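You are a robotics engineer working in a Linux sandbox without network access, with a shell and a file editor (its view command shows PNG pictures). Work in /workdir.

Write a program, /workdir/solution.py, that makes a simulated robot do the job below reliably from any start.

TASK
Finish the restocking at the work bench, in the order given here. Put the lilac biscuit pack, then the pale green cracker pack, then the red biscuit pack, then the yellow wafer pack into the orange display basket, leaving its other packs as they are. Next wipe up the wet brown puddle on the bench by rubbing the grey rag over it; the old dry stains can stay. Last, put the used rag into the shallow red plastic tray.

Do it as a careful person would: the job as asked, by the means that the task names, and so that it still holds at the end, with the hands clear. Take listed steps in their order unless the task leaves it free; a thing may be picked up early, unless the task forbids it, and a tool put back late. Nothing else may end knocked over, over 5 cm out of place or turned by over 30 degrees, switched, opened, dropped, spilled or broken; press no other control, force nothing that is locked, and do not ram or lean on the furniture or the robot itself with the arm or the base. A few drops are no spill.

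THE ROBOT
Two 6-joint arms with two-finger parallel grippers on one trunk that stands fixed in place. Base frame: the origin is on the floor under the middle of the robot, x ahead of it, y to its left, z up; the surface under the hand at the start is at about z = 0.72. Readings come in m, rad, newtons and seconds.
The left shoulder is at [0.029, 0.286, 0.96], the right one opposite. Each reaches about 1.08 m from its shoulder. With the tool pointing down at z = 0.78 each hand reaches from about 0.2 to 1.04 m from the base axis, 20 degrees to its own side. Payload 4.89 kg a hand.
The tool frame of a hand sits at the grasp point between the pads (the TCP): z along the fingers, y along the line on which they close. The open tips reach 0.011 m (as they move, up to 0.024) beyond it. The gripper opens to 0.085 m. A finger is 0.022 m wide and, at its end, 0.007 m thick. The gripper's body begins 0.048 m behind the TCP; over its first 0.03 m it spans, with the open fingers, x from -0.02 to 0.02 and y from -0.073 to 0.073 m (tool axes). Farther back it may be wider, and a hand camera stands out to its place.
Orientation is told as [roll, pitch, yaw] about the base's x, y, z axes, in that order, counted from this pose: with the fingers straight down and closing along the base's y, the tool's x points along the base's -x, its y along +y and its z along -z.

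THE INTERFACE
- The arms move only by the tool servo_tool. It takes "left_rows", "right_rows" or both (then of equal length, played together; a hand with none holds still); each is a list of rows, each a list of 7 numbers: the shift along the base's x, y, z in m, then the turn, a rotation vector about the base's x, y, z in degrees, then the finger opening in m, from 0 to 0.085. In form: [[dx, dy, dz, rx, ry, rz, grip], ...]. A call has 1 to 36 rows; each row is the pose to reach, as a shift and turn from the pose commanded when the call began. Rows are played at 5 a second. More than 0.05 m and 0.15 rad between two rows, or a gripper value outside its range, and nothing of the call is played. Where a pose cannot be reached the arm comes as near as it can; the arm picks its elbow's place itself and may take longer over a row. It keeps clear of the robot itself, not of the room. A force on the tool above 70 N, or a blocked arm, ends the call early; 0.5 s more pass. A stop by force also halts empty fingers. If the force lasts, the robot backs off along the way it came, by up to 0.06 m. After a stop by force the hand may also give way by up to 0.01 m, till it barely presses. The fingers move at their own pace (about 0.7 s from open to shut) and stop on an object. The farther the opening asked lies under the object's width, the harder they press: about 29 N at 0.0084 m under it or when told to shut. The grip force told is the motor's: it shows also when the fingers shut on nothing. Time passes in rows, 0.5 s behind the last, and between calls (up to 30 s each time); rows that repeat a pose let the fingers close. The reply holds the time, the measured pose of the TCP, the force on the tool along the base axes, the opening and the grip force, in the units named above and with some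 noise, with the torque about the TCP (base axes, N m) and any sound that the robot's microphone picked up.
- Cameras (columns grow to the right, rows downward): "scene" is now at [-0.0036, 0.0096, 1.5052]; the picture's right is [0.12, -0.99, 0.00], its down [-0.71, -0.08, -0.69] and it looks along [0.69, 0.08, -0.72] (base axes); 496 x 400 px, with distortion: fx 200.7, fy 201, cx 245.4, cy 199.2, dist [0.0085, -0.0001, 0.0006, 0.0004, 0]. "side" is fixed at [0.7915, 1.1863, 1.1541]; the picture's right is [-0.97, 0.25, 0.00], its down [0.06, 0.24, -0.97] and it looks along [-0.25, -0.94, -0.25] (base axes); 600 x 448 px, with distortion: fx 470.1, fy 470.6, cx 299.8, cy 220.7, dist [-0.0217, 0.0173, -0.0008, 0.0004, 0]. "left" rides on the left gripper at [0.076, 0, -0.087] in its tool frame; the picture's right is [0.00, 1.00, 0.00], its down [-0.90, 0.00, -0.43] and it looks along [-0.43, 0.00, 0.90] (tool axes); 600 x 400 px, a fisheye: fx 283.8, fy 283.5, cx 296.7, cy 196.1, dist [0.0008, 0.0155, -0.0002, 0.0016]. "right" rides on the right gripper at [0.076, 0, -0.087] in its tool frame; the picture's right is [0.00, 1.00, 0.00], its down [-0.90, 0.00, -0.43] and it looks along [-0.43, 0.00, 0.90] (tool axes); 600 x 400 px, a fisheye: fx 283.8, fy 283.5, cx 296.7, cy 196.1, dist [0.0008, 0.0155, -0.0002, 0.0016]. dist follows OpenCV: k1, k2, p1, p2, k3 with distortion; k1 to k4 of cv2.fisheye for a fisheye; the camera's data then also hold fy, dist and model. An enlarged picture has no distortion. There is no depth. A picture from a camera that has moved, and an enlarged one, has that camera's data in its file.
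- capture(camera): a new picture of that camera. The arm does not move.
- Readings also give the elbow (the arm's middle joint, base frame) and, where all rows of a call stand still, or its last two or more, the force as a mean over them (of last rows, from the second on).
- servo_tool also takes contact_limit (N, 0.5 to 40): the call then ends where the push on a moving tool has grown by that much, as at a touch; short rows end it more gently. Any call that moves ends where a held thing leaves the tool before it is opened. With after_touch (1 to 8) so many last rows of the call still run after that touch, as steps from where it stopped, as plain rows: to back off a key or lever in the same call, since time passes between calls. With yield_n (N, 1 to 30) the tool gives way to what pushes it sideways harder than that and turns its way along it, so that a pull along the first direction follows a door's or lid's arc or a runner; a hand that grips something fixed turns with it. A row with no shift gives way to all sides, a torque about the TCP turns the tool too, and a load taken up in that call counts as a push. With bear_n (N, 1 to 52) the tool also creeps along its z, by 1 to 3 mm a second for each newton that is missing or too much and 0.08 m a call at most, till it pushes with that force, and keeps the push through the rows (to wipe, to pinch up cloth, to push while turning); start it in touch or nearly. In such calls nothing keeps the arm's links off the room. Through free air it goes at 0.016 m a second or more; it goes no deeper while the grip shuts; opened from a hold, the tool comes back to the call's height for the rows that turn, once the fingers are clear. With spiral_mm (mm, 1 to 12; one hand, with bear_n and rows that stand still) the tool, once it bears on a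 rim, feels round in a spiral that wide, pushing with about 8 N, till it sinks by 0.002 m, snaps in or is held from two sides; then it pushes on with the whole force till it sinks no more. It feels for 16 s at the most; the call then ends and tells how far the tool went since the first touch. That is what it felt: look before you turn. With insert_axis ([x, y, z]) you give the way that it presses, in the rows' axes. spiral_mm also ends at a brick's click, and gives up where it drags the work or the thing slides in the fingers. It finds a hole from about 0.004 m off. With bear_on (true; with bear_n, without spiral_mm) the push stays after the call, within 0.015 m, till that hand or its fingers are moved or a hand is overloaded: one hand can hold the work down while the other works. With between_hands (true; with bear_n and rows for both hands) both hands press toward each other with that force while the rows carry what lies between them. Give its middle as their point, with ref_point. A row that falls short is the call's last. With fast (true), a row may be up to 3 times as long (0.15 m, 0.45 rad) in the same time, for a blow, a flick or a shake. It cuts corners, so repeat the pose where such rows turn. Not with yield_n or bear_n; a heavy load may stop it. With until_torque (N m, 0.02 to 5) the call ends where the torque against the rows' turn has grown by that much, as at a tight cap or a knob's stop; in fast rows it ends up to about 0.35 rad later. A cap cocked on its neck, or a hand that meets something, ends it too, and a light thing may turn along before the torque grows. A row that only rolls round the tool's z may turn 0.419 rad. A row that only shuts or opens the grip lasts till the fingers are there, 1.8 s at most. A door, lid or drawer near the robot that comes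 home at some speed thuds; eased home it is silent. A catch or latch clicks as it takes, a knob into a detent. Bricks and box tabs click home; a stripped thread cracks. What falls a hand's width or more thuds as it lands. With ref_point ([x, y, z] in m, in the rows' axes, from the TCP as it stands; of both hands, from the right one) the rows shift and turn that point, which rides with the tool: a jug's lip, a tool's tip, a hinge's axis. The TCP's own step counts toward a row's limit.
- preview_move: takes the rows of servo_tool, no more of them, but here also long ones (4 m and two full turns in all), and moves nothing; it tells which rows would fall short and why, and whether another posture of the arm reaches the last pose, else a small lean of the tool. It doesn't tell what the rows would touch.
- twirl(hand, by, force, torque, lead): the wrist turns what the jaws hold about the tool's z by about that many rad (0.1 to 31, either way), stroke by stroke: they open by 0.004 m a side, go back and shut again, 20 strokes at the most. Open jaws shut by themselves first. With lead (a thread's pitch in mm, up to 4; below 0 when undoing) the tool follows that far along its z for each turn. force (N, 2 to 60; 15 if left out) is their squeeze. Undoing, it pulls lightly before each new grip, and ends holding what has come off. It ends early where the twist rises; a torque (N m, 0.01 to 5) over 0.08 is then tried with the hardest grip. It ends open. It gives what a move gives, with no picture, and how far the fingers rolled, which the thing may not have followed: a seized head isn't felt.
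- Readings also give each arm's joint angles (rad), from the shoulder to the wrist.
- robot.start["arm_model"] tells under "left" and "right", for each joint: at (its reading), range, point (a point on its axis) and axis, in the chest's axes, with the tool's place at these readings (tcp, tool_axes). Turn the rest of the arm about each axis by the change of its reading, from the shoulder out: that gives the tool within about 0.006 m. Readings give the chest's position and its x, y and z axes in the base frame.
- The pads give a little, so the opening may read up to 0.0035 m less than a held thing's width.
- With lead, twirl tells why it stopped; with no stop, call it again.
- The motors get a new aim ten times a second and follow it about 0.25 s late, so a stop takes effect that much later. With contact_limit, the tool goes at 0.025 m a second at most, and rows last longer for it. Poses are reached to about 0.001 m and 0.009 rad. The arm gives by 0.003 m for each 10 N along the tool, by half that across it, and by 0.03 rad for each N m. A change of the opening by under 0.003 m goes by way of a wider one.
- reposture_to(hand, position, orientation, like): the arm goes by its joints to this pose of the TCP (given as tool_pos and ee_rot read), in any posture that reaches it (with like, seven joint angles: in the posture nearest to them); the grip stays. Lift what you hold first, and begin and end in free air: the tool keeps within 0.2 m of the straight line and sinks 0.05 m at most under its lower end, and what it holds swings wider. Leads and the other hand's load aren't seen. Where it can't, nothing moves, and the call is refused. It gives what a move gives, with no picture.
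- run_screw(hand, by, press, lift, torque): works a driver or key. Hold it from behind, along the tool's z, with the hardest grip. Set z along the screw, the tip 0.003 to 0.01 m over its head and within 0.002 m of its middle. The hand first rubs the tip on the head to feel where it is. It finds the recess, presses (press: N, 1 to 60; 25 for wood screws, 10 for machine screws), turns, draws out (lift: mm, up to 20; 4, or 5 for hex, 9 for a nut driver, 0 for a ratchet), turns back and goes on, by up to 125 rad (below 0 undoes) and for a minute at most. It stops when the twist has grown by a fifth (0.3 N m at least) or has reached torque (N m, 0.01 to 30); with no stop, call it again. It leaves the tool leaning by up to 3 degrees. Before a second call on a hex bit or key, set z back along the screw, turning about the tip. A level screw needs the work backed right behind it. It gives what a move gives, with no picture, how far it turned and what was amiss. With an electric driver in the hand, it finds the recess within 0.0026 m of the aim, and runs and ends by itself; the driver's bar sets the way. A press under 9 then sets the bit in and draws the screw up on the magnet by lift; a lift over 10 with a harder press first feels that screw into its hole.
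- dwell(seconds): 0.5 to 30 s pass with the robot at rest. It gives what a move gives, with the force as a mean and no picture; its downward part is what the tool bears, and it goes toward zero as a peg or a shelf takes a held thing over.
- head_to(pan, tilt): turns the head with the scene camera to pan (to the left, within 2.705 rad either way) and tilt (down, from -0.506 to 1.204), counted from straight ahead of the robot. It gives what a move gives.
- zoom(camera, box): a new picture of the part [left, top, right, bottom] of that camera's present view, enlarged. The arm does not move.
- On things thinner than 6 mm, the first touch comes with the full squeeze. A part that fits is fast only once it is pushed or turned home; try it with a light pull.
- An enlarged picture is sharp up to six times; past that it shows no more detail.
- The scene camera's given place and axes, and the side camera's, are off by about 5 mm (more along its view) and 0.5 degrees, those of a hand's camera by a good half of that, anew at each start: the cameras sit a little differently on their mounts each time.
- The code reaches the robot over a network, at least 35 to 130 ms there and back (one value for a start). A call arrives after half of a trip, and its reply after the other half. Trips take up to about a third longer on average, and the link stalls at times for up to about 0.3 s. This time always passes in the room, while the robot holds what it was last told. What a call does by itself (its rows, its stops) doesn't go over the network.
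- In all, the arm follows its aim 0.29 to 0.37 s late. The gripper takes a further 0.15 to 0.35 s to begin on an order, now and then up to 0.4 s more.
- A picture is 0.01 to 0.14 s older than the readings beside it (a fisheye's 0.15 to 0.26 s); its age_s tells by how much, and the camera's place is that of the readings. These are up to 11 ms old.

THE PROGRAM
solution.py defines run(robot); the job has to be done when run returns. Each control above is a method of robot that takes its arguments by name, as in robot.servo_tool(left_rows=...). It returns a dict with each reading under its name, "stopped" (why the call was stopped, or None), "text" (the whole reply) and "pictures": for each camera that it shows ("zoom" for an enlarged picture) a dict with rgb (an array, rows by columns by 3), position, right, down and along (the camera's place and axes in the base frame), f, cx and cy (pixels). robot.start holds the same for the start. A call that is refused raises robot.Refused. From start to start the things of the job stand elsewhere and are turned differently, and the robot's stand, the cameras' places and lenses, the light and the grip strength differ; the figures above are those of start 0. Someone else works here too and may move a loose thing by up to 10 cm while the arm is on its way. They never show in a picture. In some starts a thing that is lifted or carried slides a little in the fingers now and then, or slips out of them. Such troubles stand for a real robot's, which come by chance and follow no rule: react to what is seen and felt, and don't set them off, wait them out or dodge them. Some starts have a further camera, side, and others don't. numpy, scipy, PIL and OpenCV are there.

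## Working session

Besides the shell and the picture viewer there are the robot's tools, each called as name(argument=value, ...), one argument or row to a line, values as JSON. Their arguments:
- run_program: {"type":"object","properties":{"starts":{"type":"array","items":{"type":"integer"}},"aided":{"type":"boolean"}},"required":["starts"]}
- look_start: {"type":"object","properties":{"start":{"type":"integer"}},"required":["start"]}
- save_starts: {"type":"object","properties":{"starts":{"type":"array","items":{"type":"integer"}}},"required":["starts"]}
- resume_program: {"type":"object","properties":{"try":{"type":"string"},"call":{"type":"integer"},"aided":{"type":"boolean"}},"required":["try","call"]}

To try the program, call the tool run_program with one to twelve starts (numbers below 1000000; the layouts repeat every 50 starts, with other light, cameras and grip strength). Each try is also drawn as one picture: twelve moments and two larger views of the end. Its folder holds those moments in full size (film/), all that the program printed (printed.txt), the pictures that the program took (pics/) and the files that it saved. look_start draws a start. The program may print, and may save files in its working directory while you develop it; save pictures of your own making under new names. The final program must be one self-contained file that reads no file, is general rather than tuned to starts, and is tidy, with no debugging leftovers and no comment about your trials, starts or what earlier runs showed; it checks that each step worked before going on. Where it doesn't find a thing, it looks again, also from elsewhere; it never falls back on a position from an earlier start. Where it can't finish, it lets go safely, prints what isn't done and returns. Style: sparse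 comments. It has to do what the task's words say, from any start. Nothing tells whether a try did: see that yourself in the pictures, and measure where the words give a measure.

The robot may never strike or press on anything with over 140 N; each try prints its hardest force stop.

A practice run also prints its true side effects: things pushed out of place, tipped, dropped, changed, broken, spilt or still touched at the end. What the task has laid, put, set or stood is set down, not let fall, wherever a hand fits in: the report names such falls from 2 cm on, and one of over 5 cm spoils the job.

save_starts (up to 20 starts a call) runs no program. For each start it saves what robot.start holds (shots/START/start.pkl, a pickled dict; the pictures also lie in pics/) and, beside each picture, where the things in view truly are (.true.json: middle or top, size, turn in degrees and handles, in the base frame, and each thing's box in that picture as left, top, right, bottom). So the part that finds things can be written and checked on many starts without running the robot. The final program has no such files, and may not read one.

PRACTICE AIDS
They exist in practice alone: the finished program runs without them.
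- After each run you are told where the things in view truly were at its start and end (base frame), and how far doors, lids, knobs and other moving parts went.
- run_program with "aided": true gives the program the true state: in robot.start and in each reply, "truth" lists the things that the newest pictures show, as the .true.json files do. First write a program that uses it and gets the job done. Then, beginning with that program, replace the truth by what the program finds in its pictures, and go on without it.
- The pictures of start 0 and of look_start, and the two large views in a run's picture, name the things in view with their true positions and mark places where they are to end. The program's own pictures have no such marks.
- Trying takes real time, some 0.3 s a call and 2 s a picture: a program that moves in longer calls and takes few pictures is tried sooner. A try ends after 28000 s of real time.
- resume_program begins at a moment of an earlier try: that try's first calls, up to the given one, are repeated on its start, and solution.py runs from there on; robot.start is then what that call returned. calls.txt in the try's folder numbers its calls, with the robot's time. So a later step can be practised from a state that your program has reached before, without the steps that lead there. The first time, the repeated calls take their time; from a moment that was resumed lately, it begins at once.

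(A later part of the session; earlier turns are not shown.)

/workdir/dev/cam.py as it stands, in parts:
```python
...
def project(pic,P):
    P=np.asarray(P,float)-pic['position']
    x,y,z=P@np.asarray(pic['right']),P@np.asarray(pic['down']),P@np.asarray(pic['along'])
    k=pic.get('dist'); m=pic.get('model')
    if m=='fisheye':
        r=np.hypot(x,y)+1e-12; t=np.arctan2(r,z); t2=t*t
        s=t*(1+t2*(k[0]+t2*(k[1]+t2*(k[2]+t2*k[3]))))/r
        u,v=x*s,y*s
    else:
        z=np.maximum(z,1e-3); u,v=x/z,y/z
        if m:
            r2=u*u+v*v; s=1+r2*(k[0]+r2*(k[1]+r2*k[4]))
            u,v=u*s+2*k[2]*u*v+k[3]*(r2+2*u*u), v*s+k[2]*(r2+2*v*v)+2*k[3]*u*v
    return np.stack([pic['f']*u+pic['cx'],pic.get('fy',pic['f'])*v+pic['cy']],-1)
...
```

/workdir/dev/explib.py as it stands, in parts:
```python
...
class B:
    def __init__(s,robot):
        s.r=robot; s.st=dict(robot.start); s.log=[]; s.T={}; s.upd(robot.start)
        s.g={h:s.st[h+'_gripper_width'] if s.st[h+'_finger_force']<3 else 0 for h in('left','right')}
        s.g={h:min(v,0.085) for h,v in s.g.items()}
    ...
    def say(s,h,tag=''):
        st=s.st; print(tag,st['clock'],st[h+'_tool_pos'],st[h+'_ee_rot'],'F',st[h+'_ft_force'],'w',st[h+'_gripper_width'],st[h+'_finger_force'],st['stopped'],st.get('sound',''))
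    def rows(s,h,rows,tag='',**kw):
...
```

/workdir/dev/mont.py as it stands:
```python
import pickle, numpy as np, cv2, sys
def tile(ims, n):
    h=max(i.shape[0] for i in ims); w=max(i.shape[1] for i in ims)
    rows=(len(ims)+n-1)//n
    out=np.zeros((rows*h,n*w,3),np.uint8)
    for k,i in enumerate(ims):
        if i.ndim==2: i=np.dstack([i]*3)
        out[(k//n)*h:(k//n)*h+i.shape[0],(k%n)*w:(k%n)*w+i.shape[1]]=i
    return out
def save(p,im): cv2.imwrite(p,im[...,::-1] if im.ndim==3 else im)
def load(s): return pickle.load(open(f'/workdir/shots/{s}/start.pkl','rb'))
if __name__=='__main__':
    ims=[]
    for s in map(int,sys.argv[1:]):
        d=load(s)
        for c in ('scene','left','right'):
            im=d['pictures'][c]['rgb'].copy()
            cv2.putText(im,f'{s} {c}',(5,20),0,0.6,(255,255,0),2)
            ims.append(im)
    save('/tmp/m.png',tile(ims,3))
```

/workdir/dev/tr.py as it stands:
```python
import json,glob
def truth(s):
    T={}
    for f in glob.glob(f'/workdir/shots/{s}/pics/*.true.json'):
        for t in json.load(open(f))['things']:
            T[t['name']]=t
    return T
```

```bash
cd /workdir/dev; cat > p1_vision.py <<'E'
"""Put four packs into the display basket, wipe up the puddle, and lay the rag in the tray."""
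from collections import namedtuple

import cv2
import numpy as np
from scipy import ndimage
from scipy.spatial.transform import Rotation

Kind = namedtuple("Kind", "name colour length width height")
PACKS = (
    Kind("lilac biscuit pack", "lilac", 0.092, 0.068, 0.011),
    Kind("pale green cracker pack", "green", 0.092, 0.068, 0.011),
    Kind("red biscuit pack", "red", 0.120, 0.055, 0.013),
    Kind("yellow wafer pack", "yellow", 0.120, 0.055, 0.009),
)
TRAY = Kind("red tray", "red", 0.270, 0.170, 0.028)

BENCH_Z = 0.72
FLOOR_Z = BENCH_Z + 0.006
RIM_Z = BENCH_Z + 0.163
LIP_Z = BENCH_Z + 0.105
STOCK_Z = FLOOR_Z + 0.056
CLUTTER_Z = BENCH_Z + 0.09
# Basket frame: x along its length, y toward the high back wall.
RIM_SIDE, RIM_BACK, RIM_FRONT, RIM_CORNER = 0.232, 0.195, 0.183, 0.07

SIDE = {"left": 1, "right": -1}
OPEN = 0.085
FINGER_HALF = 0.011
UP = np.array([0.0, 0.0, 1.0])


# ---------------------------------------------------------------- geometry

def wrap(angle, period=2 * np.pi):
    return (angle + period / 2) % period - period / 2


def unit(v):
    return v / (np.linalg.norm(v, axis=-1, keepdims=True) + 1e-12)


def ramp(x, zero, one):
    return np.clip((x - zero) / (one - zero), 0, 1)


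def at_height(xy, z):
    xy = np.asarray(xy, float)[..., :2]
    return np.concatenate([xy, np.broadcast_to(z, xy.shape[:-1])[..., None]], -1)


def to_world(pose, xy):
    """Points given in the frame of a planar pose (x, y, yaw), or of each of many poses."""
    pose, xy = np.asarray(pose, float), np.asarray(xy, float)
    x, y, yaw = pose.T[..., None] if pose.ndim > 1 else pose
    c, s = np.cos(yaw), np.sin(yaw)
    return np.stack([x + c * xy[..., 0] - s * xy[..., 1], y + s * xy[..., 0] + c * xy[..., 1]], -1)


def to_local(pose, points):
    dx, dy = points[..., 0] - pose[0], points[..., 1] - pose[1]
    c, s = np.cos(pose[2]), np.sin(pose[2])
    return np.stack([c * dx + s * dy, c * dy - s * dx], -1)


def corner_distance(a, b):
    """Signed distance to the region where a <= 0 and b <= 0."""
    return np.hypot(np.maximum(a, 0), np.maximum(b, 0)) + np.minimum(np.maximum(a, b), 0)


def outline_distance(kind, pose, points):
    local = np.abs(to_local(pose, points))
    return corner_distance(local[..., 0] - kind.length / 2, local[..., 1] - kind.width / 2)


def tool_axes(rpy):
    return Rotation.from_euler("xyz", rpy).as_matrix() * [-1, 1, -1]


def tip_reach(opening):
    """How far the finger tips stand beyond the TCP."""
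    return np.sqrt(0.0572 ** 2 - (opening / 2 - 0.0055) ** 2) - 0.0326


def maximise(score, start, span, rounds=4, steps=7):
    """Coarse-to-fine grid search; score takes an array of trials."""
    best, span = np.array(start, float), np.array(span, float)
    offsets = np.stack(np.meshgrid(*[np.linspace(-1, 1, steps)] * len(best)), -1)
    offsets = offsets.reshape(-1, len(best))
    for _ in range(rounds):
        trials = best + offsets * span
        values = score(trials)
        best, span = trials[values.argmax()], span * 0.45
    return best, float(values.max())


def sample(image, uv, border=cv2.BORDER_CONSTANT):
    flat = uv.reshape(len(uv) if uv.ndim > 2 else 1, -1, 2).astype(np.float32)
    values = cv2.remap(np.asarray(image, np.float32), flat, None, cv2.INTER_LINEAR,
                       borderMode=border)
    return values.reshape(uv.shape[:-1] + image.shape[2:])


def blur(image, sigma):
    return cv2.GaussianBlur(np.asarray(image, np.float32), (0, 0), sigma)


class Grid:
    """A top-down raster; rows run along x and columns along y."""

    def __init__(self, centre, half, cell):
        self.cell = cell
        self.origin = np.asarray(centre[:2], float) - half
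        self.shape = tuple(int(2 * h / cell) + 1 for h in np.broadcast_to(half, 2))
        self.xy = self.origin + cell * np.moveaxis(np.indices(self.shape), 0, -1)

    def read(self, values, points):
        cells = (points[..., :2] - self.origin) / self.cell
        return sample(values, cells[..., ::-1], cv2.BORDER_REPLICATE)

    def area(self, mask):
        return float(mask.sum()) * self.cell ** 2

    def distance(self, mask):
        """Signed distance to a mask, negative inside it."""
        outside, inside = (np.minimum(cv2.distanceTransform(m.astype(np.uint8), cv2.DIST_L2, 5), 1e4)
                           for m in (~mask, mask))
        return np.where(mask, 0.5 - inside, outside - 0.5) * self.cell

    def grown(self, mask, radius):
        return self.distance(mask) < radius

    def closed(self, mask, radius):
        return self.grown(self.grown(mask, radius), -radius)

    def opened(self, mask, radius):
        return self.grown(self.grown(mask, -radius), radius)

    def blobs(self, mask, least, most=np.inf):
        labels, _ = ndimage.label(mask)
        areas = np.bincount(labels.ravel()) * self.cell ** 2
        return [labels == i for i in np.argsort(-areas) if i and least <= areas[i] <= most]

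    def hull(self, mask):
        filled = np.zeros(self.shape, np.uint8)
        if mask.any():
            cv2.fillConvexPoly(filled, cv2.convexHull(cv2.findNonZero(mask.astype(np.uint8))), 1)
        return filled > 0

    def rectangle(self, mask):
        """Pose of the smallest rectangle round a mask, with yaw along its longer side."""
        (x, y), (a, b), angle = cv2.minAreaRect((self.xy[mask] * 1000).astype(np.float32))
        return np.array([x / 1000, y / 1000, np.radians(angle if a >= b else angle + 90)])


WORKSPACE = Grid((0.68, 0.0), (0.52, 0.85), 0.0025)
BASKET_FLOOR = Grid((0.0, 0.0), (0.24, 0.20), 0.002)


# ---------------------------------------------------------------- pictures

def project(picture, points):
    rays = points - picture["position"]
    x, y, z = (rays @ np.asarray(picture[axis]) for axis in ("right", "down", "along"))
    k, model = picture.get("dist"), picture.get("model")
    if model == "fisheye":
        radius = np.hypot(x, y) + 1e-12
        angle = np.arctan2(radius, z)
        a2 = np.minimum(angle ** 2, 2.0)
        scale = angle * (1 + a2 * (k[0] + a2 * (k[1] + a2 * (k[2] + a2 * k[3])))) / radius
        u, v = x * scale, y * scale
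    else:
        u, v = x / np.maximum(z, 1e-3), y / np.maximum(z, 1e-3)
        if k is not None:
            r2 = np.minimum(u * u + v * v, 4.0)
            scale = 1 + r2 * (k[0] + r2 * (k[1] + r2 * k[4])) + 2 * (k[2] * v + k[3] * u)
            u, v = u * scale + k[3] * r2, v * scale + k[2] * r2
    return np.stack([picture["f"] * u + picture["cx"],
                     picture.get("fy", picture["f"]) * v + picture["cy"]], -1)


class View:
    """A picture whose colours are taken relative to the bench top's, with the robot masked out."""

    def __init__(self, picture, robot_spheres):
        self.picture = picture
        raw = picture["rgb"].astype(np.float32)
        self.clear = self._clear_of(robot_spheres) & (raw.max(2) > 8)
        spots = at_height(Grid((0.56, 0.0), (0.26, 0.5), 0.01).xy, BENCH_Z)
        colours = self.at(raw, spots)[self.at(self.clear, spots) > 0.99]
        colours = colours[(colours.min(1) > 0.6 * colours.max(1)) & (colours.max(1) > 90)]
        self.white = np.median(colours if len(colours) > 30 else raw.reshape(-1, 3), 0) + 1e-3
        self.glare = raw.max(2) > 252
        self.rgb = blur(raw, 0.7) / self.white
        hue, self.sat, self.value = cv2.split(cv2.cvtColor(self.rgb, cv2.COLOR_RGB2HSV))
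        self.hue = np.where(hue > 300, hue - 360, hue)

    def _clear_of(self, spheres):
        picture = self.picture
        hidden = np.zeros(picture["rgb"].shape[:2], np.uint8)
        turns = np.linspace(0, 2 * np.pi, 16, endpoint=False)[:, None]
        for *centre, radius in spheres:
            ray = centre - np.asarray(picture["position"])
            if ray @ picture["along"] > 1.5 * radius:
                a = unit(np.cross(ray, picture["down"]))
                ring = centre + radius * (np.cos(turns) * a + np.sin(turns) * unit(np.cross(ray, a)))
                cv2.fillConvexPoly(hidden, project(picture, ring).clip(-2e4, 2e4).astype(np.int32), 1)
        return hidden == 0

    def at(self, image, points):
        return sample(image, project(self.picture, points))

    def top_down(self, image, grid, z=BENCH_Z):
        return self.at(image, at_height(grid.xy, z))

    def seen(self, grid, z=BENCH_Z):
        return self.top_down(self.clear, grid, z) > 0.99

    def hue_near(self, middle, half, fade=4):
        return ramp(np.abs(self.hue - middle), half + fade, half)

    def likeness(self, colour):
        """How much each pixel looks like a colour, from 0 to 1."""
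        sat, value = self.sat, self.value
        if colour == "lilac":
            return self.hue_near(248, 32, 15) * ramp(sat, 0.04, 0.11) * ramp(sat, 0.45, 0.35) \
                * ramp(value, 0.4, 0.55)
        if colour == "green":
            return self.hue_near(135, 35, 20) * ramp(sat, 0.04, 0.11) * ramp(sat, 0.36, 0.28) \
                * ramp(value, 0.35, 0.5)
        if colour == "red":
            return self.hue_near(-4, 16) * ramp(sat, 0.15, 0.5) * ramp(value, 0.15, 0.25)
        if colour == "yellow":
            return self.hue_near(61, 11) * ramp(sat, 0.12, 0.5) * ramp(value, 0.45, 0.6)
        if colour == "orange":
            return self.hue_near(39, 8) * ramp(sat, 0.25, 0.6) * ramp(value, 0.25, 0.4)
        if colour == "brown":
            return self.hue_near(31, 8) * ramp(sat, 0.1, 0.45) * ramp(value, 0.25, 0.35)
        return ramp(sat, 0.16, 0.1) * ramp(value, 0.62, 0.78)

    def bench(self):
        """The bare part of the bench top, and the whole extent that is in view."""
        seen = self.seen(WORKSPACE)
        bare = WORKSPACE.opened((self.top_down(self.likeness("bench"), WORKSPACE) > 0.5) & seen, 0.008)
        parts = WORKSPACE.blobs(bare, 0.03)
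        bare = np.any(parts, 0) if parts else np.zeros_like(seen)
        return bare, WORKSPACE.hull(bare) & seen


def mount_error(view, tcp, axes, opening):
    """Offset of a hand camera in tool axes, told by where its open fingers show, and the fit."""
    tip, inner, step = tip_reach(opening), opening / 2, 0.0007
    edges = [((FINGER_HALF, inner + t, tip), (0, 0, 1.5)) for t in np.linspace(0.0015, 0.005, 6)]
    edges += [((t, inner, tip), (0, -1, 0.5)) for t in np.linspace(-0.008, 0.008, 5)]
    edges += [((-FINGER_HALF, inner, tip - t), (-1, -0.7, 0)) for t in np.linspace(0.004, 0.026, 5)]
    points, normals = (np.vstack([part, part * [1, -1, 1]]) @ axes.T
                       for part in np.array(edges).transpose(1, 0, 2))
    light = ramp(view.value, 0.2, 0.9)

    def contrast(offsets, spread):
        middle = tcp + points - (offsets @ axes.T)[:, None]
        return (view.at(light, middle + spread * normals)
                - view.at(light, middle - spread * normals)).mean(1)

    offset, _ = maximise(lambda o: contrast(o, step) + contrast(o, 2.5 * step) / 2,
                         [0, 0, 0], [0.009] * 3, steps=13)
    return offset, float(contrast(offset[None], 2.5 * step)[0])


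# ---------------------------------------------------------------- finding things

def fit_outline(view, likeness, kind, pose, z):
    """Fit a rectangle of known size; returns its pose and the contrast along its edge."""
    half = np.array([kind.length, kind.width]) / 2
    along = np.linspace(-0.85, 0.85, 12)
    normals = np.repeat([[1, 0], [-1, 0], [0, 1], [0, -1]], len(along), 0)
    edge = (normals + np.tile(along, 4)[:, None] * np.abs(normals[:, ::-1])) * half

    def contrast(poses, spread):
        inside, outside = (view.at(likeness, at_height(to_world(poses, edge + s * normals), z))
                           for s in (-spread, spread))
        return (inside - outside).mean(1)

    pose, _ = maximise(lambda p: sum(contrast(p, s) for s in (0.001, 0.003, 0.007)),
                       pose, [0.015, 0.015, 0.12], rounds=5)
    return pose, float(contrast(pose[None], 0.007)[0])


def find_rectangle(view, kind, least=0.5, exclude=None):
    """Pose of the pack or tray of this kind on the bench, or None."""
    z = BENCH_Z + kind.height * (0.85 if kind is TRAY else 0.6)
    likeness = view.likeness(kind.colour)
    mask = (view.top_down(likeness, WORKSPACE, z) > 0.5) & view.seen(WORKSPACE, z)
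    mask = WORKSPACE.opened(ndimage.binary_fill_holes(WORKSPACE.closed(mask, 0.004)), 0.006)
    near_bench = WORKSPACE.grown(view.bench()[1], 0.03)
    area = kind.length * kind.width
    fits = [fit_outline(view, likeness, kind, WORKSPACE.rectangle(blob), z)
            for blob in WORKSPACE.blobs(mask, 0.45 * area, 1.8 * area)
            if near_bench[blob].mean() > 0.15]
    fits = [fit for fit in fits if fit[1] > least and not (exclude and exclude(fit[0]))]
    return max(fits, key=lambda fit: fit[1])[0] if fits else None


def rim_outline():
    """Points on the outer edge of the basket's rim: places, outward normals, heights."""
    half = [(x, RIM_BACK, 0, 1, RIM_Z) for x in np.linspace(0.01, 0.16, 9)]
    half += [(RIM_SIDE - RIM_CORNER * (1 - np.cos(a)), RIM_BACK - RIM_CORNER * (1 - np.sin(a)),
              np.cos(a), np.sin(a), RIM_Z) for a in np.radians([22, 45, 68])]
    half += [(RIM_SIDE, y, 1, 0, RIM_Z) for y in np.linspace(-0.075, 0.12, 12)]
    half += [(x, -RIM_FRONT, 0, -1, LIP_Z) for x in np.linspace(0.015, 0.14, 5)]
    points = np.vstack([half, np.array(half) * [-1, 1, -1, 1, 1]])
    return points[:, :2], points[:, 2:4], points[:, 4]


def rim_contrast(view, orange, poses, spread):
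    edge, normals, z = rim_outline()
    inside, outside = (at_height(to_world(poses, edge + s * normals), z) for s in (-spread, spread))
    seen = view.at(view.clear, outside)
    return ((view.at(orange, inside) - view.at(orange, outside)) * seen).mean(1)


def find_basket(views):
    """Rough pose of the basket from any views, or None."""
    oranges = [view.likeness("orange") for view in views]
    votes = sum(view.top_down(orange, WORKSPACE, LIP_Z) for view, orange in zip(views, oranges))
    votes = ndimage.uniform_filter(votes, int(0.35 / WORKSPACE.cell))
    middle = WORKSPACE.xy[np.unravel_index(votes.argmax(), votes.shape)]

    def score(poses):
        return sum(rim_contrast(view, orange, poses, 0.011) for view, orange in zip(views, oranges))

    places = Grid(middle, 0.15, 0.012).xy.reshape(-1, 2)
    seeds = []
    for yaw in np.radians(np.arange(0, 360, 6)):
        poses = at_height(places, yaw)
        values = score(poses)
        seeds.append((values.max(), poses[values.argmax()]))
    seeds.sort(key=lambda seed: -seed[0])
    pose, value = max((maximise(score, seed, [0.012, 0.012, 0.06], 3) for _, seed in seeds[:6]),
                      key=lambda fit: fit[1])
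    return pose if value > 0.3 else None


def refine_basket(view, pose):
    """Pose of the basket from a view above it, and the share of the rim in view that fits."""
    orange = view.likeness("orange")
    pose, _ = maximise(lambda p: rim_contrast(view, orange, p, 0.009), pose, [0.03, 0.03, 0.12], 1, 11)
    pose, _ = maximise(lambda p: sum(rim_contrast(view, orange, p, s) for s in (0.0015, 0.004)),
                       pose, [0.01, 0.01, 0.04], steps=9)
    edge, normals, z = rim_outline()
    seen = view.at(view.clear, at_height(to_world(pose, edge + 0.005 * normals), z)).mean()
    return pose, float(rim_contrast(view, orange, pose[None], 0.005)[0] / max(seen, 0.3))


def find_stock(view, basket):
    """Where the basket's own packs stand, as a mask on its floor, and what part was seen."""
    edge, normals, z = rim_outline()
    rim = at_height(to_world(basket, edge - 0.01 * normals), z)
    on_rim = view.at(view.likeness("orange"), rim) > 0.5
    own_hue = np.median(view.at(view.hue, rim)[on_rim]) if on_rim.any() else 39
    foreign = (view.hue < own_hue - 8) & (view.sat > 0.3) | (view.value < 0.2)
    grid = BASKET_FLOOR
    stock = (np.abs(grid.xy) < [0.19, 0.14]).all(-1)
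    seen = np.zeros_like(stock)
    # A standing pack hides both the floor under it and the plane of its top.
    for z in (FLOOR_Z + 0.005, STOCK_Z - 0.005):
        points = at_height(to_world(basket, grid.xy), z)
        clear = view.at(view.clear, points) > 0.99
        mask = grid.opened((view.at(foreign, points) > 0.5) & clear, 0.002)
        stock &= grid.closed(mask, 0.012) | ~clear
        seen |= clear
    return grid.opened(stock, 0.005), seen


def find_puddle(view):
    """Points of the wet puddle: the deepest brown patch that has bare bench round it."""
    grid = WORKSPACE
    brown = view.top_down(view.likeness("brown"), grid)
    bare, bench = view.bench()
    best, best_area = None, 0.0003
    for blob in grid.blobs(grid.closed((brown > 0.25) & bench, 0.005), 0.0005, 0.03):
        gap = grid.distance(blob)
        deep = grid.area(blob & (brown > 0.6))
        if bare[(gap > 0.008) & (gap < 0.02)].mean() > 0.6 and deep > best_area:
            best, best_area = blob, deep
    return None if best is None else grid.xy[ndimage.binary_fill_holes(best)]


def find_rag(view, tray=None):
    """Points of the rag and a planar pose at which to pinch it, or None."""
    grid, z = WORKSPACE, BENCH_Z + 0.012
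    bare, bench = view.bench()
    if not bare.any():
        return None
    value, sat = view.top_down(view.value, grid, z), view.top_down(view.sat, grid, z)
    size = int(0.3 / grid.cell)
    light = (ndimage.uniform_filter(value * bare, size) + 0.01) \
        / (ndimage.uniform_filter(bare.astype(float), size) + 0.01)
    grey = grid.grown(bench, -0.006) & (value < 0.8 * light) & (sat < 0.3)
    if tray is not None:
        grey |= (outline_distance(TRAY, tray, grid.xy) < -0.004) & view.seen(grid, z) & (sat < 0.3)
    shade = np.log(value + 0.05)
    mottle = np.abs(blur(shade, 1.0) - blur(shade, 3.0))
    best, best_score = None, 0.0
    for blob in grid.blobs(grid.opened(grid.closed(grid.opened(grey, 0.004), 0.008), 0.014), 0.004, 0.09):
        core = grid.grown(ndimage.binary_fill_holes(blob), -0.018)
        # Shadows are smooth, cloth is not.
        score = (np.median(mottle[core]) - 0.01) * grid.area(core) if core.any() else 0
        if score > best_score:
            best, best_score = (blob, core), score
    if best is None:
        return None
    blob, core = best
    points = grid.xy[blob]
    folds = np.average(grid.xy[core], 0, mottle[core] ** 2)
    long_axis = np.linalg.eigh(np.cov(points.T))[1][:, 1]
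    return points, np.array([*folds, np.arctan2(long_axis[1], long_axis[0])])


def find_clutter(view):
    """Bulky things on the bench, which the hand has to keep off."""
    grid = WORKSPACE
    bulky = (view.top_down(view.sat, grid) > 0.2) & view.bench()[1]
    blobs = grid.blobs(grid.opened(grid.closed(bulky, 0.005), 0.036), 0.008)
    return np.any(blobs, 0) if blobs else np.zeros(grid.shape, bool)


def brown_tint(view, grid):
    """How much browner than the bench round it each cell is, and which cells can be judged."""
    rgb = blur(view.top_down(view.rgb, grid), 0.0015 / grid.cell)
    tint = (rgb[..., 0] + rgb[..., 1] - 2 * rgb[..., 2]) / (rgb[..., 0] + rgb[..., 1] + 1e-3)
    seen = grid.grown(view.seen(grid), -0.006) & (rgb.max(2) > 0.4)
    plain = seen & (np.abs(tint) < 0.08)
    for limit in (0.025, 0.015):
        ground = blur(tint * plain, 0.025 / grid.cell) / (blur(plain, 0.025 / grid.cell) + 1e-4)
        plain = seen & (np.abs(tint - ground) < limit)
    return tint - ground, seen


# ---------------------------------------------------------------- the arm's shape

UPPER_ARM, FOREARM, WRIST_LINK, WRIST_OFFSET, HAND_LENGTH = 0.425, 0.392, 0.1, 0.134, 0.242
Posture = namedtuple("Posture", "heading stretch roll wrist knuckle forearm_end elbow across")


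def shoulder(hand):
    return np.array([0.06, 0.42 * SIDE[hand], 0.96])


def posture(hand, tcp, axes):
    """The elbow-up posture for one pose of the tool, or for each of many."""
    wrist = tcp - HAND_LENGTH * axes[..., 2]
    x, y, _ = np.moveaxis(wrist - shoulder(hand), -1, 0)
    heading = np.arctan2(y, x) + SIDE[hand] * np.arcsin(np.minimum(WRIST_OFFSET / np.hypot(x, y), 1))
    left = np.stack([-np.sin(heading), np.cos(heading), 0 * heading], -1)
    link = unit(np.cross(axes[..., 2], left))
    knuckle = wrist - WRIST_LINK * link
    across = SIDE[hand] * left
    span = knuckle + WRIST_OFFSET * across - shoulder(hand)
    stretch = np.linalg.norm(span, axis=-1, keepdims=True)
    along = (stretch ** 2 + UPPER_ARM ** 2 - FOREARM ** 2) / (2 * stretch)
    rise = np.sqrt(np.maximum(UPPER_ARM ** 2 - along ** 2, 0))
    elbow = shoulder(hand) + (along * span + rise * np.cross(span, left)) / stretch
    roll = np.arctan2(-(axes[..., 1] * link).sum(-1), -(axes[..., 0] * link).sum(-1))
    return Posture(heading, stretch[..., 0], roll, wrist, knuckle, shoulder(hand) + span, elbow, across)


def hand_spheres(opening):
    """The gripper with its camera as spheres (x, y, z, radius) in tool axes."""
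    inner, tip = opening / 2, tip_reach(opening)
    finger = [(0.005, inner + 0.005, tip - 0.006, 0.0075), (0.005, inner + 0.007, tip - 0.018, 0.009),
              (0.005, inner + 0.007, tip - 0.032, 0.009)]
    finger += list(np.linspace((0.011, inner + 0.0225, tip - 0.053, 0.01), (0.011, 0.06, -0.088, 0.011), 3))
    spheres = [np.array(finger) * [a, b, 1, 1] for a in (1, -1) for b in (1, -1)]
    spheres.append([(0, 0, -z, 0.04) for z in np.linspace(0.115, HAND_LENGTH, 6)])
    spheres.append([(-0.042, y, -z, 0.019) for y in (-0.008, 0.008) for z in (0.09, 0.11)])
    spheres.append([(0.081, 0, -0.097, 0.02), (0.055, 0, -0.11, 0.013)])
    return np.vstack(spheres)


def arm_spheres(hand, tcp, axes, opening, whole=False):
    """Centres (poses, spheres, 3) and radii of the hand, wrist and forearm, or of the whole arm."""
    local, arm = hand_spheres(opening), posture(hand, tcp, axes)
    links = [(arm.wrist, arm.knuckle, 4, 0.042),
             (arm.knuckle - 0.03 * arm.across, arm.forearm_end + 0.025 * arm.across, 7, 0.044),
             (arm.forearm_end, (arm.forearm_end + arm.elbow) / 2, 6, 0.043)]
    if whole:
        inward = -0.138 * arm.across
        links += [(tcp - 0.075 * axes[..., 2], arm.wrist - 0.03 * axes[..., 2], 12, 0.036),
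                  (arm.wrist - 0.03 * axes[..., 2], arm.knuckle, 5, 0.055),
                  (arm.forearm_end, arm.elbow, 14, 0.055),
                  (arm.elbow, arm.elbow + 1.2 * inward, 6, 0.075),
                  (arm.elbow + inward, shoulder(hand) + inward, 14, 0.065)]
    centres = [tcp[:, None] + local[:, :3] @ axes.transpose(0, 2, 1)]
    centres += [np.linspace(a, b, count, axis=1) for a, b, count, _ in links]
    radii = [local[:, 3]] + [np.full(count, radius) for _, _, count, radius in links]
    return np.concatenate(centres, 1), np.concatenate(radii)


def robot_spheres(readings):
    spheres = []
    for hand in SIDE:
        centres, radii = arm_spheres(hand, np.array([readings[hand + "_tool_pos"]]),
                                     tool_axes([readings[hand + "_ee_rot"]]),
                                     readings[hand + "_gripper_width"], whole=True)
        spheres.append(np.column_stack([centres[0], radii * 1.1 + 0.002]))
    return np.vstack(spheres)
E
cat > t1.py <<'E'
from p1_vision import *
from mont import load,save,tile
from tr import truth
import time,sys
np.set_printoptions(precision=1,suppress=True,linewidth=200)
N=['tea biscuit pack','cracker pack','cream biscuit pack','wafer pack','red tray']
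E={0:[],1:[],'scene':[]};offs=[];ims=[];miss={}
for s in range(40):
    d=load(s);T=truth(s);views=[];found=set(); rag=np.array(T['dust rag']['centre'][:2]); out=[]
    for c in ('scene','left','right'):
        v=View(dict(d['pictures'][c]),robot_spheres(d)); views.append(v)
        for cal in ([0,1] if c!='scene' else ['scene']):
            if cal==1:
                ax=tool_axes(d[c+'_ee_rot']); o,q=mount_error(v,np.array(d[c+'_tool_pos']),ax,d[c+'_gripper_width']); offs.append([*o*1000,q*100]); v.picture['position']=v.picture['position']+ax@o
            for k,n in zip(PACKS+(TRAY,),N):
                p=find_rectangle(v,k)
                if p is None: continue
                t=T[n]; e=np.array([*(p[:2]-(t.get('centre') or t['top'])[:2])*1000,np.degrees(wrap(p[2]-np.radians(t['yaw']),np.pi))])
                if np.abs(e).max()>30: print('BAD',s,c,n,p*100,e)
                else: E[cal].append(e); found.add(n)
        pu=find_puddle(v); r=find_rag(v)
        out.append(('-' if pu is None else '%d'%(1000*np.linalg.norm(pu.mean(0)-rag-[-0.2345,-0.248])))+'/'+('-' if r is None else '%d,%d'%tuple(1000*(r[1][:2]-rag))))
        if s<2: ims.append((d['pictures'][c]['rgb']*np.where(v.clear[...,None],1,[1,0.3,1])+np.where(v.clear[...,None],0,[0,60,0])).astype(np.uint8))
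    t0=time.time(); b=find_basket(views); t=T.get('orange display basket',{'top':rag+[0.284,-0.369],'yaw':90})
    print(s,set(N)-found or '',*out,None if b is None else np.array([*(b[:2]-t['top'][:2])*1000,np.degrees(wrap(b[2]-np.radians(t['yaw'])))]).round())
for k,e in E.items(): print(k,len(e),np.mean(e,0),np.std(e,0),np.abs(e).max(0))
print(np.mean(offs,0),np.std(offs,0),np.min(offs,0),np.max(offs,0),time.time()-t0)
save('/tmp/m.png',tile(ims[:3],3))
E
time python3 t1.py
```

```text
0  -/285,-802 4/-26,-11 9/267,-751 [-9. -5.  1.]
1  -/-7,-6 3/-36,4 979/275,-738 [-15.  -6.  -3.]
2  -/-15,3 5/-18,-9 6/292,-802 [-49.   2.   3.]
3  9/282,-764 4/-36,2 4/280,-796 [-12.   5.  -1.]
4  17/-10,1 4/-19,-7 7/-35,-30 [-5.  5.  0.]
5  18/-17,2 7/-31,-1 7/283,-799 [1. 2. 1.]
6  13/-11,-1 3/-36,1 6/293,-800 [-7.  5.  2.]
7  -/1,-7 2/-48,-6 6/-38,-28 [-3. -3.  0.]
8  7/297,-786 5/-28,-10 6/289,-803 [-8. -1.  1.]
9  12/-55,0 6/-18,-6 5/-33,-21 [-47.   6.   1.]
10  -/309,-778 7/-22,-9 6/286,-800 [-51.   3.   3.]
11  16/301,-794 3/-34,-4 6/292,-797 [-6. -3.  2.]
12  -/-9,-3 6/-16,-8 7/293,-789 [-45.  -3.  -1.]
13  7/-23,2 4/-23,-6 1/289,-799 [-11.  -3.   0.]
BAD 14 left red tray [43.7 43.  19.8] [30.6  5.7 -0.7]
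14  19/-2,5 3/-24,-5 6/-36,-19 [-1.  2.  1.]
15  14/-26,11 3/-24,-9 7/-32,-29 [-170.   -3. -178.]
16  15/-10,5 3/-23,-5 3/286,-788 [-48.   5.   3.]
17  20/-7,1 5/-27,-9 7/-34,-25 [ 5. -1.  0.]
18  14/-19,2 5/-31,3 7/271,-734 [-51.  -4.   1.]
19  -/-18,-12 4/-22,-7 3/-34,-17 [-51.  -5.  -2.]
20  9/-28,-17 10/-28,3 9/291,-794 [-10.  -3.  -1.]
21  19/-1,6 2/-54,7 4/295,-800 [78.  2.  1.]
22  -/-12,-6 3/-19,-7 4/293,-792 [-47.  -3.   1.]
23  22/-8,-23 6/-22,-7 5/-36,-22 [ -7. -10.  -1.]
24  7/286,-777 4/-40,-3 6/-31,-24 [-7.  3.  0.]
25  -/-8,-2 7/-21,-9 4/-38,-25 [-6.  1.  1.]
BAD 26 left cracker pack [ 30.9 -15.  133.4] [  8.4 -11.6 -87.5]
BAD 26 left cracker pack [ 31.  -15.2 131.5] [  8.5 -14.4 -88.6]
26  -/-19,-6 5/-20,-6 3/285,-774 [-10.   4.   0.]
27  -/-9,-5 6/-24,-7 9/292,-805 [-19.  -9.  -3.]
28  2/-28,-3 3/-20,-9 4/271,-754 [-59.   3.   3.]
29  17/300,-803 4/-25,-8 6/306,-795 [107.  -8.   5.]
30  -/-13,-10 2/-24,-4 5/-28,-15 [-61.  -0.  -2.]
31  -/3,8 8/-26,4 6/275,-756 [-27.  -8.  -7.]
32  22/-3,3 2/-22,-5 2/270,-751 [-55.   3.   2.]
33  -/-8,-7 1/-23,-8 3/287,-804 [-50.  -4.   3.]
34  4/-23,0 4/-31,3 4/307,-789 [-2. -6. -2.]
35  -/5,-16 5/-23,-5 6/286,-789 [-24. -10.  -3.]
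36  -/292,-778 4/-21,-4 11/273,-746 [-61.  -3.   3.]
37  10/-18,-3 1/-30,-11 3/290,-797 [-8. -4.  0.]
38  7/-19,0 4/-25,-7 4/288,-797 [-8.  4. -1.]
39  10/-16,-2 1/-37,-4 3/291,-802 [-6.  2. -1.]
0 349 [-0.9 -0.9 -0.1] [3.2 4.2 0.5] [12.6 28.3  2.7]
1 351 [-2.  -0.6 -0.1] [2.7 3.7 0.5] [28.2 24.2  2. ]
scene 200 [ 2.7  1.8 -0. ] [7.9 7.2 0.7] [25.2 18.9  2.6]
[ 1.   0.2  0.8 72.8] [2.4 2.  3.1 6.1] [-7.2 -5.5 -5.1 58.2] [ 7.5  4.3  9.5 86.8] 1.8104009628295898
real	5m19.155s
user	4m43.679s
sys	0m43.747s
```

View /tmp/m.png

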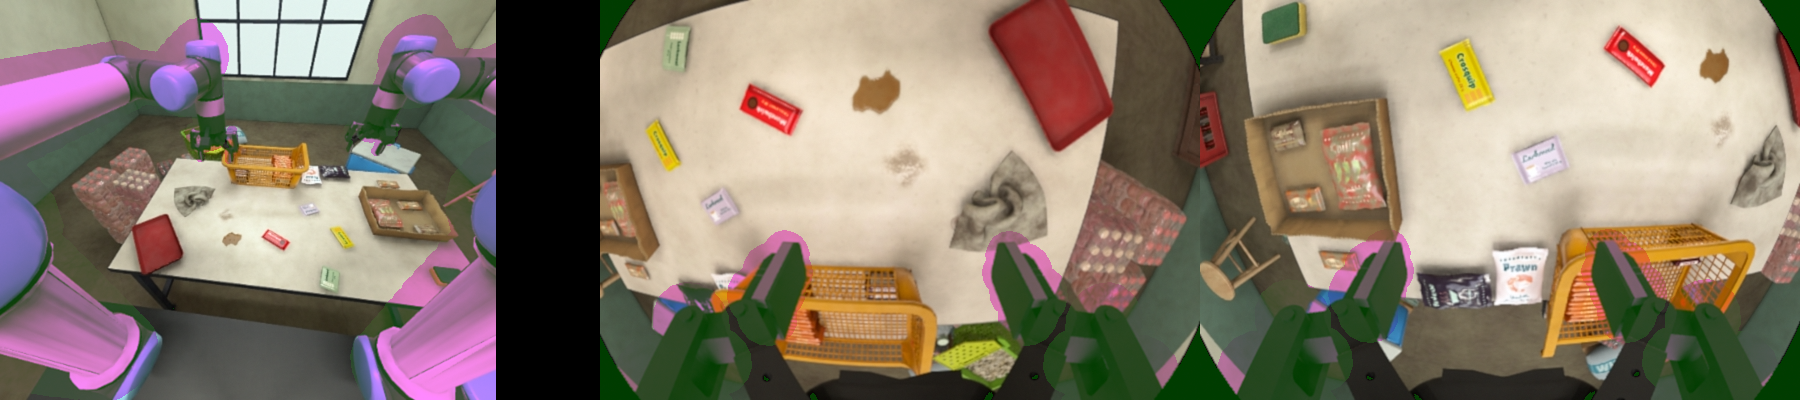

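```bash
cd /workdir/dev; python3 - <<'E'
import re
s=open('p1_vision.py').read()
s=s.replace("from collections import namedtuple\n","from collections import namedtuple\nfrom functools import cached_property\n")
s=s.replace('''    def bench(self):
        """The bare part of the bench top, and the whole extent that is in view."""
        seen = self.seen(WORKSPACE)
        bare = WORKSPACE.opened((self.top_down(self.likeness("bench"), WORKSPACE) > 0.5) & seen, 0.008)
        parts = WORKSPACE.blobs(bare, 0.03)
        bare = np.any(parts, 0) if parts else np.zeros_like(seen)
        return bare, WORKSPACE.hull(bare) & seen
''','''    @cached_property
    def bare(self):
        """The part of the workspace where bare bench top shows."""
        pale = (self.top_down(self.likeness("bench"), WORKSPACE) > 0.5) & self.seen(WORKSPACE)
        return WORKSPACE.large(WORKSPACE.opened(pale, 0.008), 0.03)

    @cached_property
    def bench(self):
        """The bench top in view, with all that lies on it."""
        return WORKSPACE.hull(self.bare) & self.seen(WORKSPACE)
''')
s=s.replace('''    def hull(self, mask):''','''    def large(self, mask, least):
        return np.any([np.zeros_like(mask), *self.blobs(mask, least)], 0)

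    def hull(self, mask):''')
s=s.replace("view.bench()[1]","view.bench").replace("bare, bench = view.bench()","bare, bench = view.bare, view.bench")
s=s.replace('''    blobs = grid.blobs(grid.opened(grid.closed(bulky, 0.005), 0.036), 0.008)
    return np.any(blobs, 0) if blobs else np.zeros(grid.shape, bool)
''','''    return grid.large(grid.opened(grid.closed(bulky, 0.005), 0.036), 0.008)
''')
s=s.replace('''(value < 0.8 * light) & (sat < 0.3)''','''(value < 0.8 * light) & neutral''').replace('''view.seen(grid, z) & (sat < 0.3)''','''view.seen(grid, z) & (sat < 0.3)''')
s=s.replace('''    size = int(0.3 / grid.cell)''','''    neutral = (sat < 0.1) | (sat < 0.25) & (view.top_down(view.hue_near(45, 40), grid, z) > 0.5)
    size = int(0.3 / grid.cell)''')
s=s.replace('''        score = (np.median(mottle[core]) - 0.01) * grid.area(core) if core.any() else 0''','''        score = ramp(np.median(mottle[core]), 0.008, 0.016) * grid.area(core) if core.any() else 0''')
s=s.replace('''(tcp - 0.075 * axes[..., 2], arm.wrist - 0.03 * axes[..., 2], 12, 0.036),''','''(tcp + axes @ [0, 0.045, -0.062], tcp + axes @ [0, -0.045, -0.062], 7, 0.021),''')
a=s.index('def rim_contrast'); b=s.index('def find_basket')
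s=s[:a]+'''def rim_contrast(view, orange, poses, spread):
    """How well the rim is orange and what lies just outside the basket's silhouette is not."""
    edge, normals, z = rim_outline()
    inside, outside = (at_height(to_world(poses, edge + s * normals), z) for s in (-spread, spread))
    flare = FLARE * (z - BENCH_Z)[:, None]
    foot = at_height(to_world(poses, edge + (spread - flare) * normals), BENCH_Z)
    sight = view.picture["position"] - outside
    wall_shows = (sight * unit(outside - inside)).sum(-1) > FLARE * sight[..., 2]
    outside = np.where(wall_shows[..., None], foot, outside)
    return ((view.at(orange, inside) - view.at(orange, outside)) * view.at(view.clear, outside)).mean(1)


'''+s[b:]
s=s.replace("0.183, 0.07\n","0.183, 0.07\nFLARE = 0.22\n")
open('p1_vision.py','w').write(s)
E
cat > t2.py <<'E'
import p1_vision as V
from p1_vision import *
from mont import *
from cam import plane
from tr import truth
np.set_printoptions(precision=1,suppress=True,linewidth=200)
N=['tea biscuit pack','cracker pack','cream biscuit pack','wafer pack']
X=[]
for s in range(40):
    d=load(s);T=truth(s)
    for c in ('left','right'):
        v=View(dict(d['pictures'][c]),robot_spheres(d)); ax=tool_axes(d[c+'_ee_rot']); tcp=np.array(d[c+'_tool_pos'])
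        o,q=mount_error(v,tcp,ax,d[c+'_gripper_width']); p0=v.picture['position'].copy()
        for k,n in zip(PACKS,N):
            t=T[n]; ce=np.array(t['centre']); uv=project(v.picture,ce)
            if abs(uv[0]-297)>130 or not 45<uv[1]<200: continue
            row=[]
            for cal in (0,1):
                v.picture['position']=p0+cal*ax@o
                p,q=fit_outline(v,v.likeness(k.colour),k,[*ce[:2],np.radians(t['yaw'])],BENCH_Z+0.6*k.height); row+=list((p[:2]-ce[:2])*1000)
            X.append(row+[q*100])
print(len(X),np.mean(X,0),np.std(X,0),np.min(X,0),np.max(X,0))
# rim overlay
ims=[]
for s in (1,17,34):
    L=pickle.load(open(f'../runs/007_start{s}/log.pkl','rb')); t=pickle.load(open(f'../runs/007_start{s}/T.pkl','rb'))['orange display basket']; d=load(s)
    pose=[*t['top'][:2],np.radians(t['yaw'])]
    for i,c in ((1,'left'),(2,'right')):
        v=View(dict(d['pictures'][c]),robot_spheres(d)); ax=tool_axes(d[c+'_ee_rot']); o,q=mount_error(v,np.array(d[c+'_tool_pos']),ax,d[c+'_gripper_width'])
        C=lambda p:np.array([p['right'],p['down'],p['along']]).T
        pic=dict(L[i]); pic['position']=pic['position']+C(pic)@C(v.picture).T@ax@o
        e,n,z=rim_outline(); im=pic['rgb'].copy()
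        for uv in project(pic,at_height(to_world(pose,e),z)): cv2.circle(im,(int(uv[0]*16),int(uv[1]*16)),20,(0,0,255),-1,cv2.LINE_AA,4)
        ims.append(im); b,q=refine_basket(View(pic,[]),pose); print(s,c,(b-pose)*[1000,1000,57.3],round(q,2))
save('/tmp/m.png',tile(ims,3))
E
time python3 t2.py
```

```text
98 [-1.1 -0.5 -2.1 -0.6 98.9] [2.9 2.7 1.5 1.4 2.8] [-8.5 -7.5 -5.5 -4.2 77.5] [  5.5   5.8   1.5   3.3 100. ]
1 left [ 3.2  2.1 -0.9] 0.58
1 right [3.2 1.  0.2] 0.75
17 left [-0.9 -2.1 -0.2] 0.61
17 right [ 1.4 -0.1 -0.3] 0.61
34 left [-1.4  6.2  0.4] 0.65
34 right [ 0.9  1.4 -0.3] 0.7
real	0m20.934s
user	0m20.629s
sys	0m0.348s
```

View /tmp/m.png

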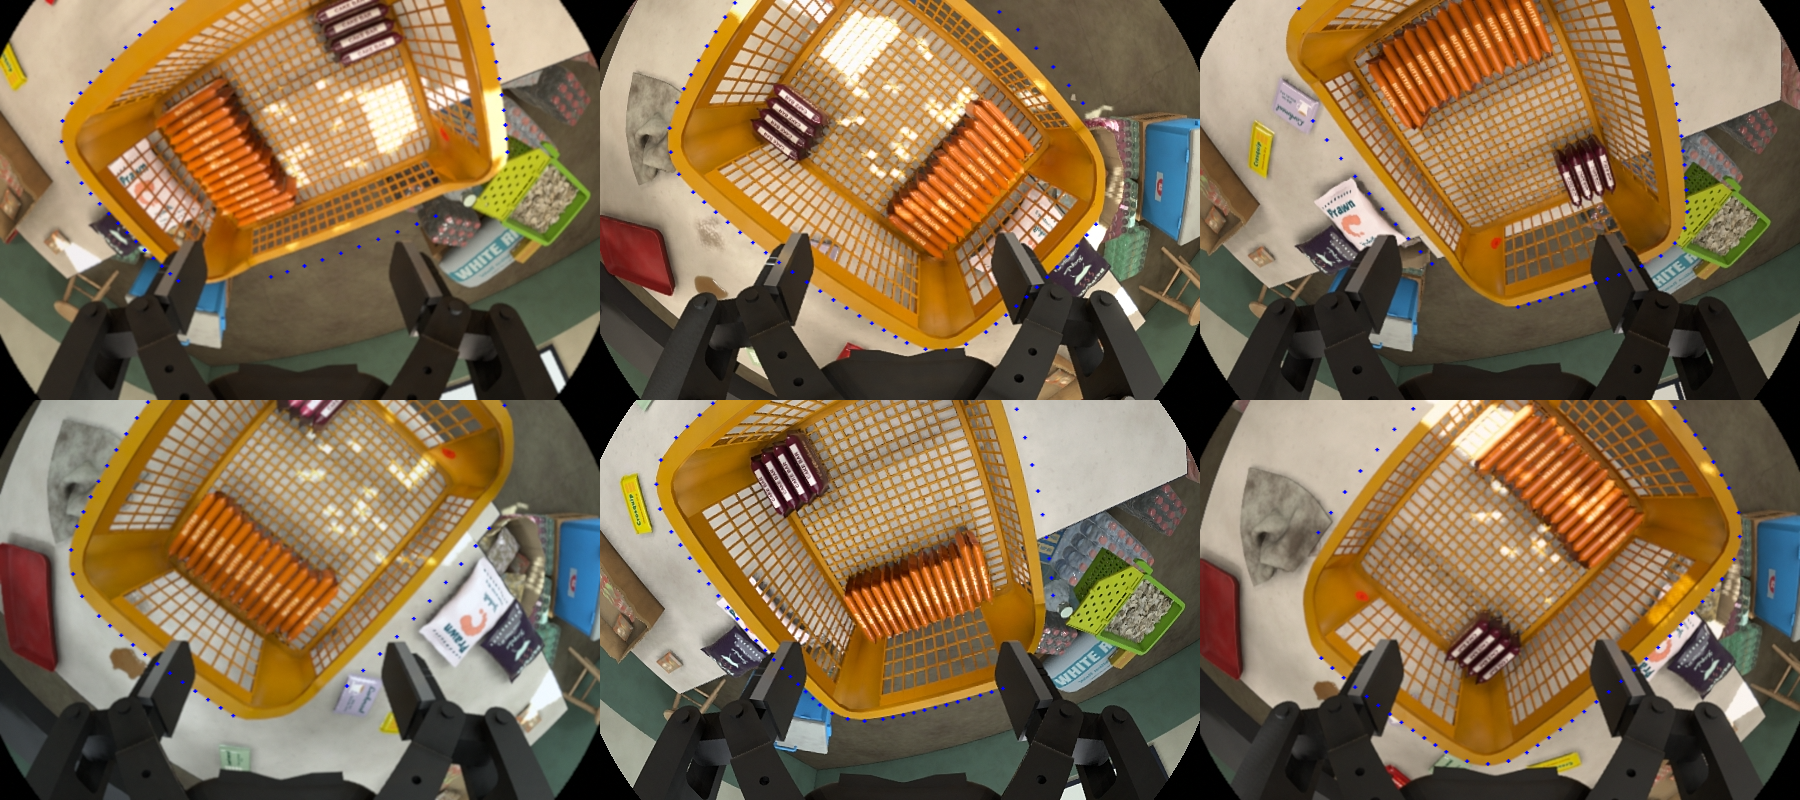

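```bash
cd /workdir/dev; python3 - <<'E'
s=open('p1_vision.py').read()
s=s.replace("    return offset, float(contrast(offset[None], 2.5 * step)[0])","    return offset - EDGE_BIAS, float(contrast(offset[None], 2.5 * step)[0])")
s=s.replace("FINGER_HALF = 0.011\n","FINGER_HALF = 0.011\nEDGE_BIAS = np.array([0.0014, 0.0, 0.0008])  # the fingers' lit faces blend into a pale bench\n")
open('p1_vision.py','w').write(s)
E
cat > t3.py <<'E'
import p1_vision as V
from p1_vision import *
from mont import *
from cam import plane
np.set_printoptions(precision=1,suppress=True,linewidth=200)
D=[]
for s in (1,2,17,29,34):
    L=pickle.load(open(f'../runs/007_start{s}/log.pkl','rb')); t=pickle.load(open(f'../runs/007_start{s}/T.pkl','rb'))['orange display basket']; d=load(s)
    pose=np.array([*t['top'][:2],np.radians(t['yaw'])])
    for i,c in ((1,'left'),(2,'right')):
        v=View(dict(d['pictures'][c]),robot_spheres(d)); ax=tool_axes(d[c+'_ee_rot']); o,q=mount_error(v,np.array(d[c+'_tool_pos']),ax,d[c+'_gripper_width'])
        C=lambda p:np.array([p['right'],p['down'],p['along']]).T
        pic=dict(L[i]); A=C(pic)@C(v.picture).T@ax; tcp=pic['position']-A@[0.0764,0,-0.0865]; pic['position']=pic['position']+A@o
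        ce,r=arm_spheres(c,tcp[None],A[None],0.085,True)
        w=View(pic,np.column_stack([ce[0],r*1.1+0.002])); D.append((w,w.likeness('orange'),pose))
def sc(sel,pts):
    e,n,z=pts; tot=0
    for w,o,pose in D:
        for sp in (0.0015,0.004):
            i,u=(at_height(to_world(pose,e+s*n),z) for s in(-sp,sp)); tot+=((w.at(o,i)-w.at(o,u))*w.at(w.clear,u))[sel].mean()
    return tot/len(D)/2
lip=rim_outline()[2]<0.86
def f(names,sel):
    def g(X):
        out=[]
        for x in X:
            for n,v in zip(names,x): setattr(V,n,v)
            out.append(sc(sel,V.rim_outline()))
        return np.array(out)
    return g
if __name__=='__main__':
  for names,sel,span in ((['RIM_SIDE','RIM_BACK','RIM_Z'],~lip,[0.008]*3),(['RIM_CORNER'],~lip,[0.02]),(['RIM_FRONT','LIP_Z'],lip,[0.03,0.03])):
    b,q=maximise(f(names,sel),[getattr(V,n) for n in names],span,steps=5 if len(names)>2 else 13); f(names,sel)([b]); print(names,b*1000,q)
  ims=[]
  for w,o,pose in D:
    b,q=refine_basket(w,pose+[0.02,-0.02,0.05]); print((b-pose)*[1000,1000,57.3],round(q,2),end='; ')
    st,seen=find_stock(w,b); im=w.at(w.picture['rgb'],at_height(to_world(b,BASKET_FLOOR.xy),FLOOR_Z)).astype(np.uint8); im[~seen]//=3
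    im[st&~ndimage.binary_erosion(st)]=[0,255,0]; ims.append(cv2.resize(im,None,fx=1.5,fy=1.5))
    xs=BASKET_FLOOR.xy[st&(BASKET_FLOOR.xy[...,1]>0)][:,0]; print(round(xs[xs<0].max(),3),round(xs[xs>0].min(),3))
  save('/tmp/m.png',tile(ims,5))
E
time python3 t3.py
```

```text
['RIM_SIDE', 'RIM_BACK', 'RIM_Z'] [229.8 192.4 884.8] 0.41596660017967224
['RIM_CORNER'] [61.8] 0.4294411242008209
['RIM_FRONT', 'LIP_Z'] [178.8 793. ] 0.5954898595809937
[ 1.2  1.3 -0.2] 0.85; -0.002 0.002
[0.9 0.7 0.2] 0.99; -0.048 0.088
[-0.7 -1.8  0. ] 0.98; -0.032 0.08
[ 1.2 -2.8  0. ] 1.0; -0.046 0.086
[ 0.  -0.6 -0.2] 0.97; -0.038 0.088
[-0.6  1.  -0.1] 1.0; -0.022 0.076
[ 1.1  0.2 -0.1] 0.95; -0.02 0.076
[ 1.4 -2.2 -0.3] 0.99; -0.032 0.082
[0.  2.9 0. ] 0.96; -0.042 0.088
[ 0.4 -1.1 -0.3] 0.96; -0.026 0.064
real	0m7.615s
user	0m7.376s
sys	0m0.295s
```

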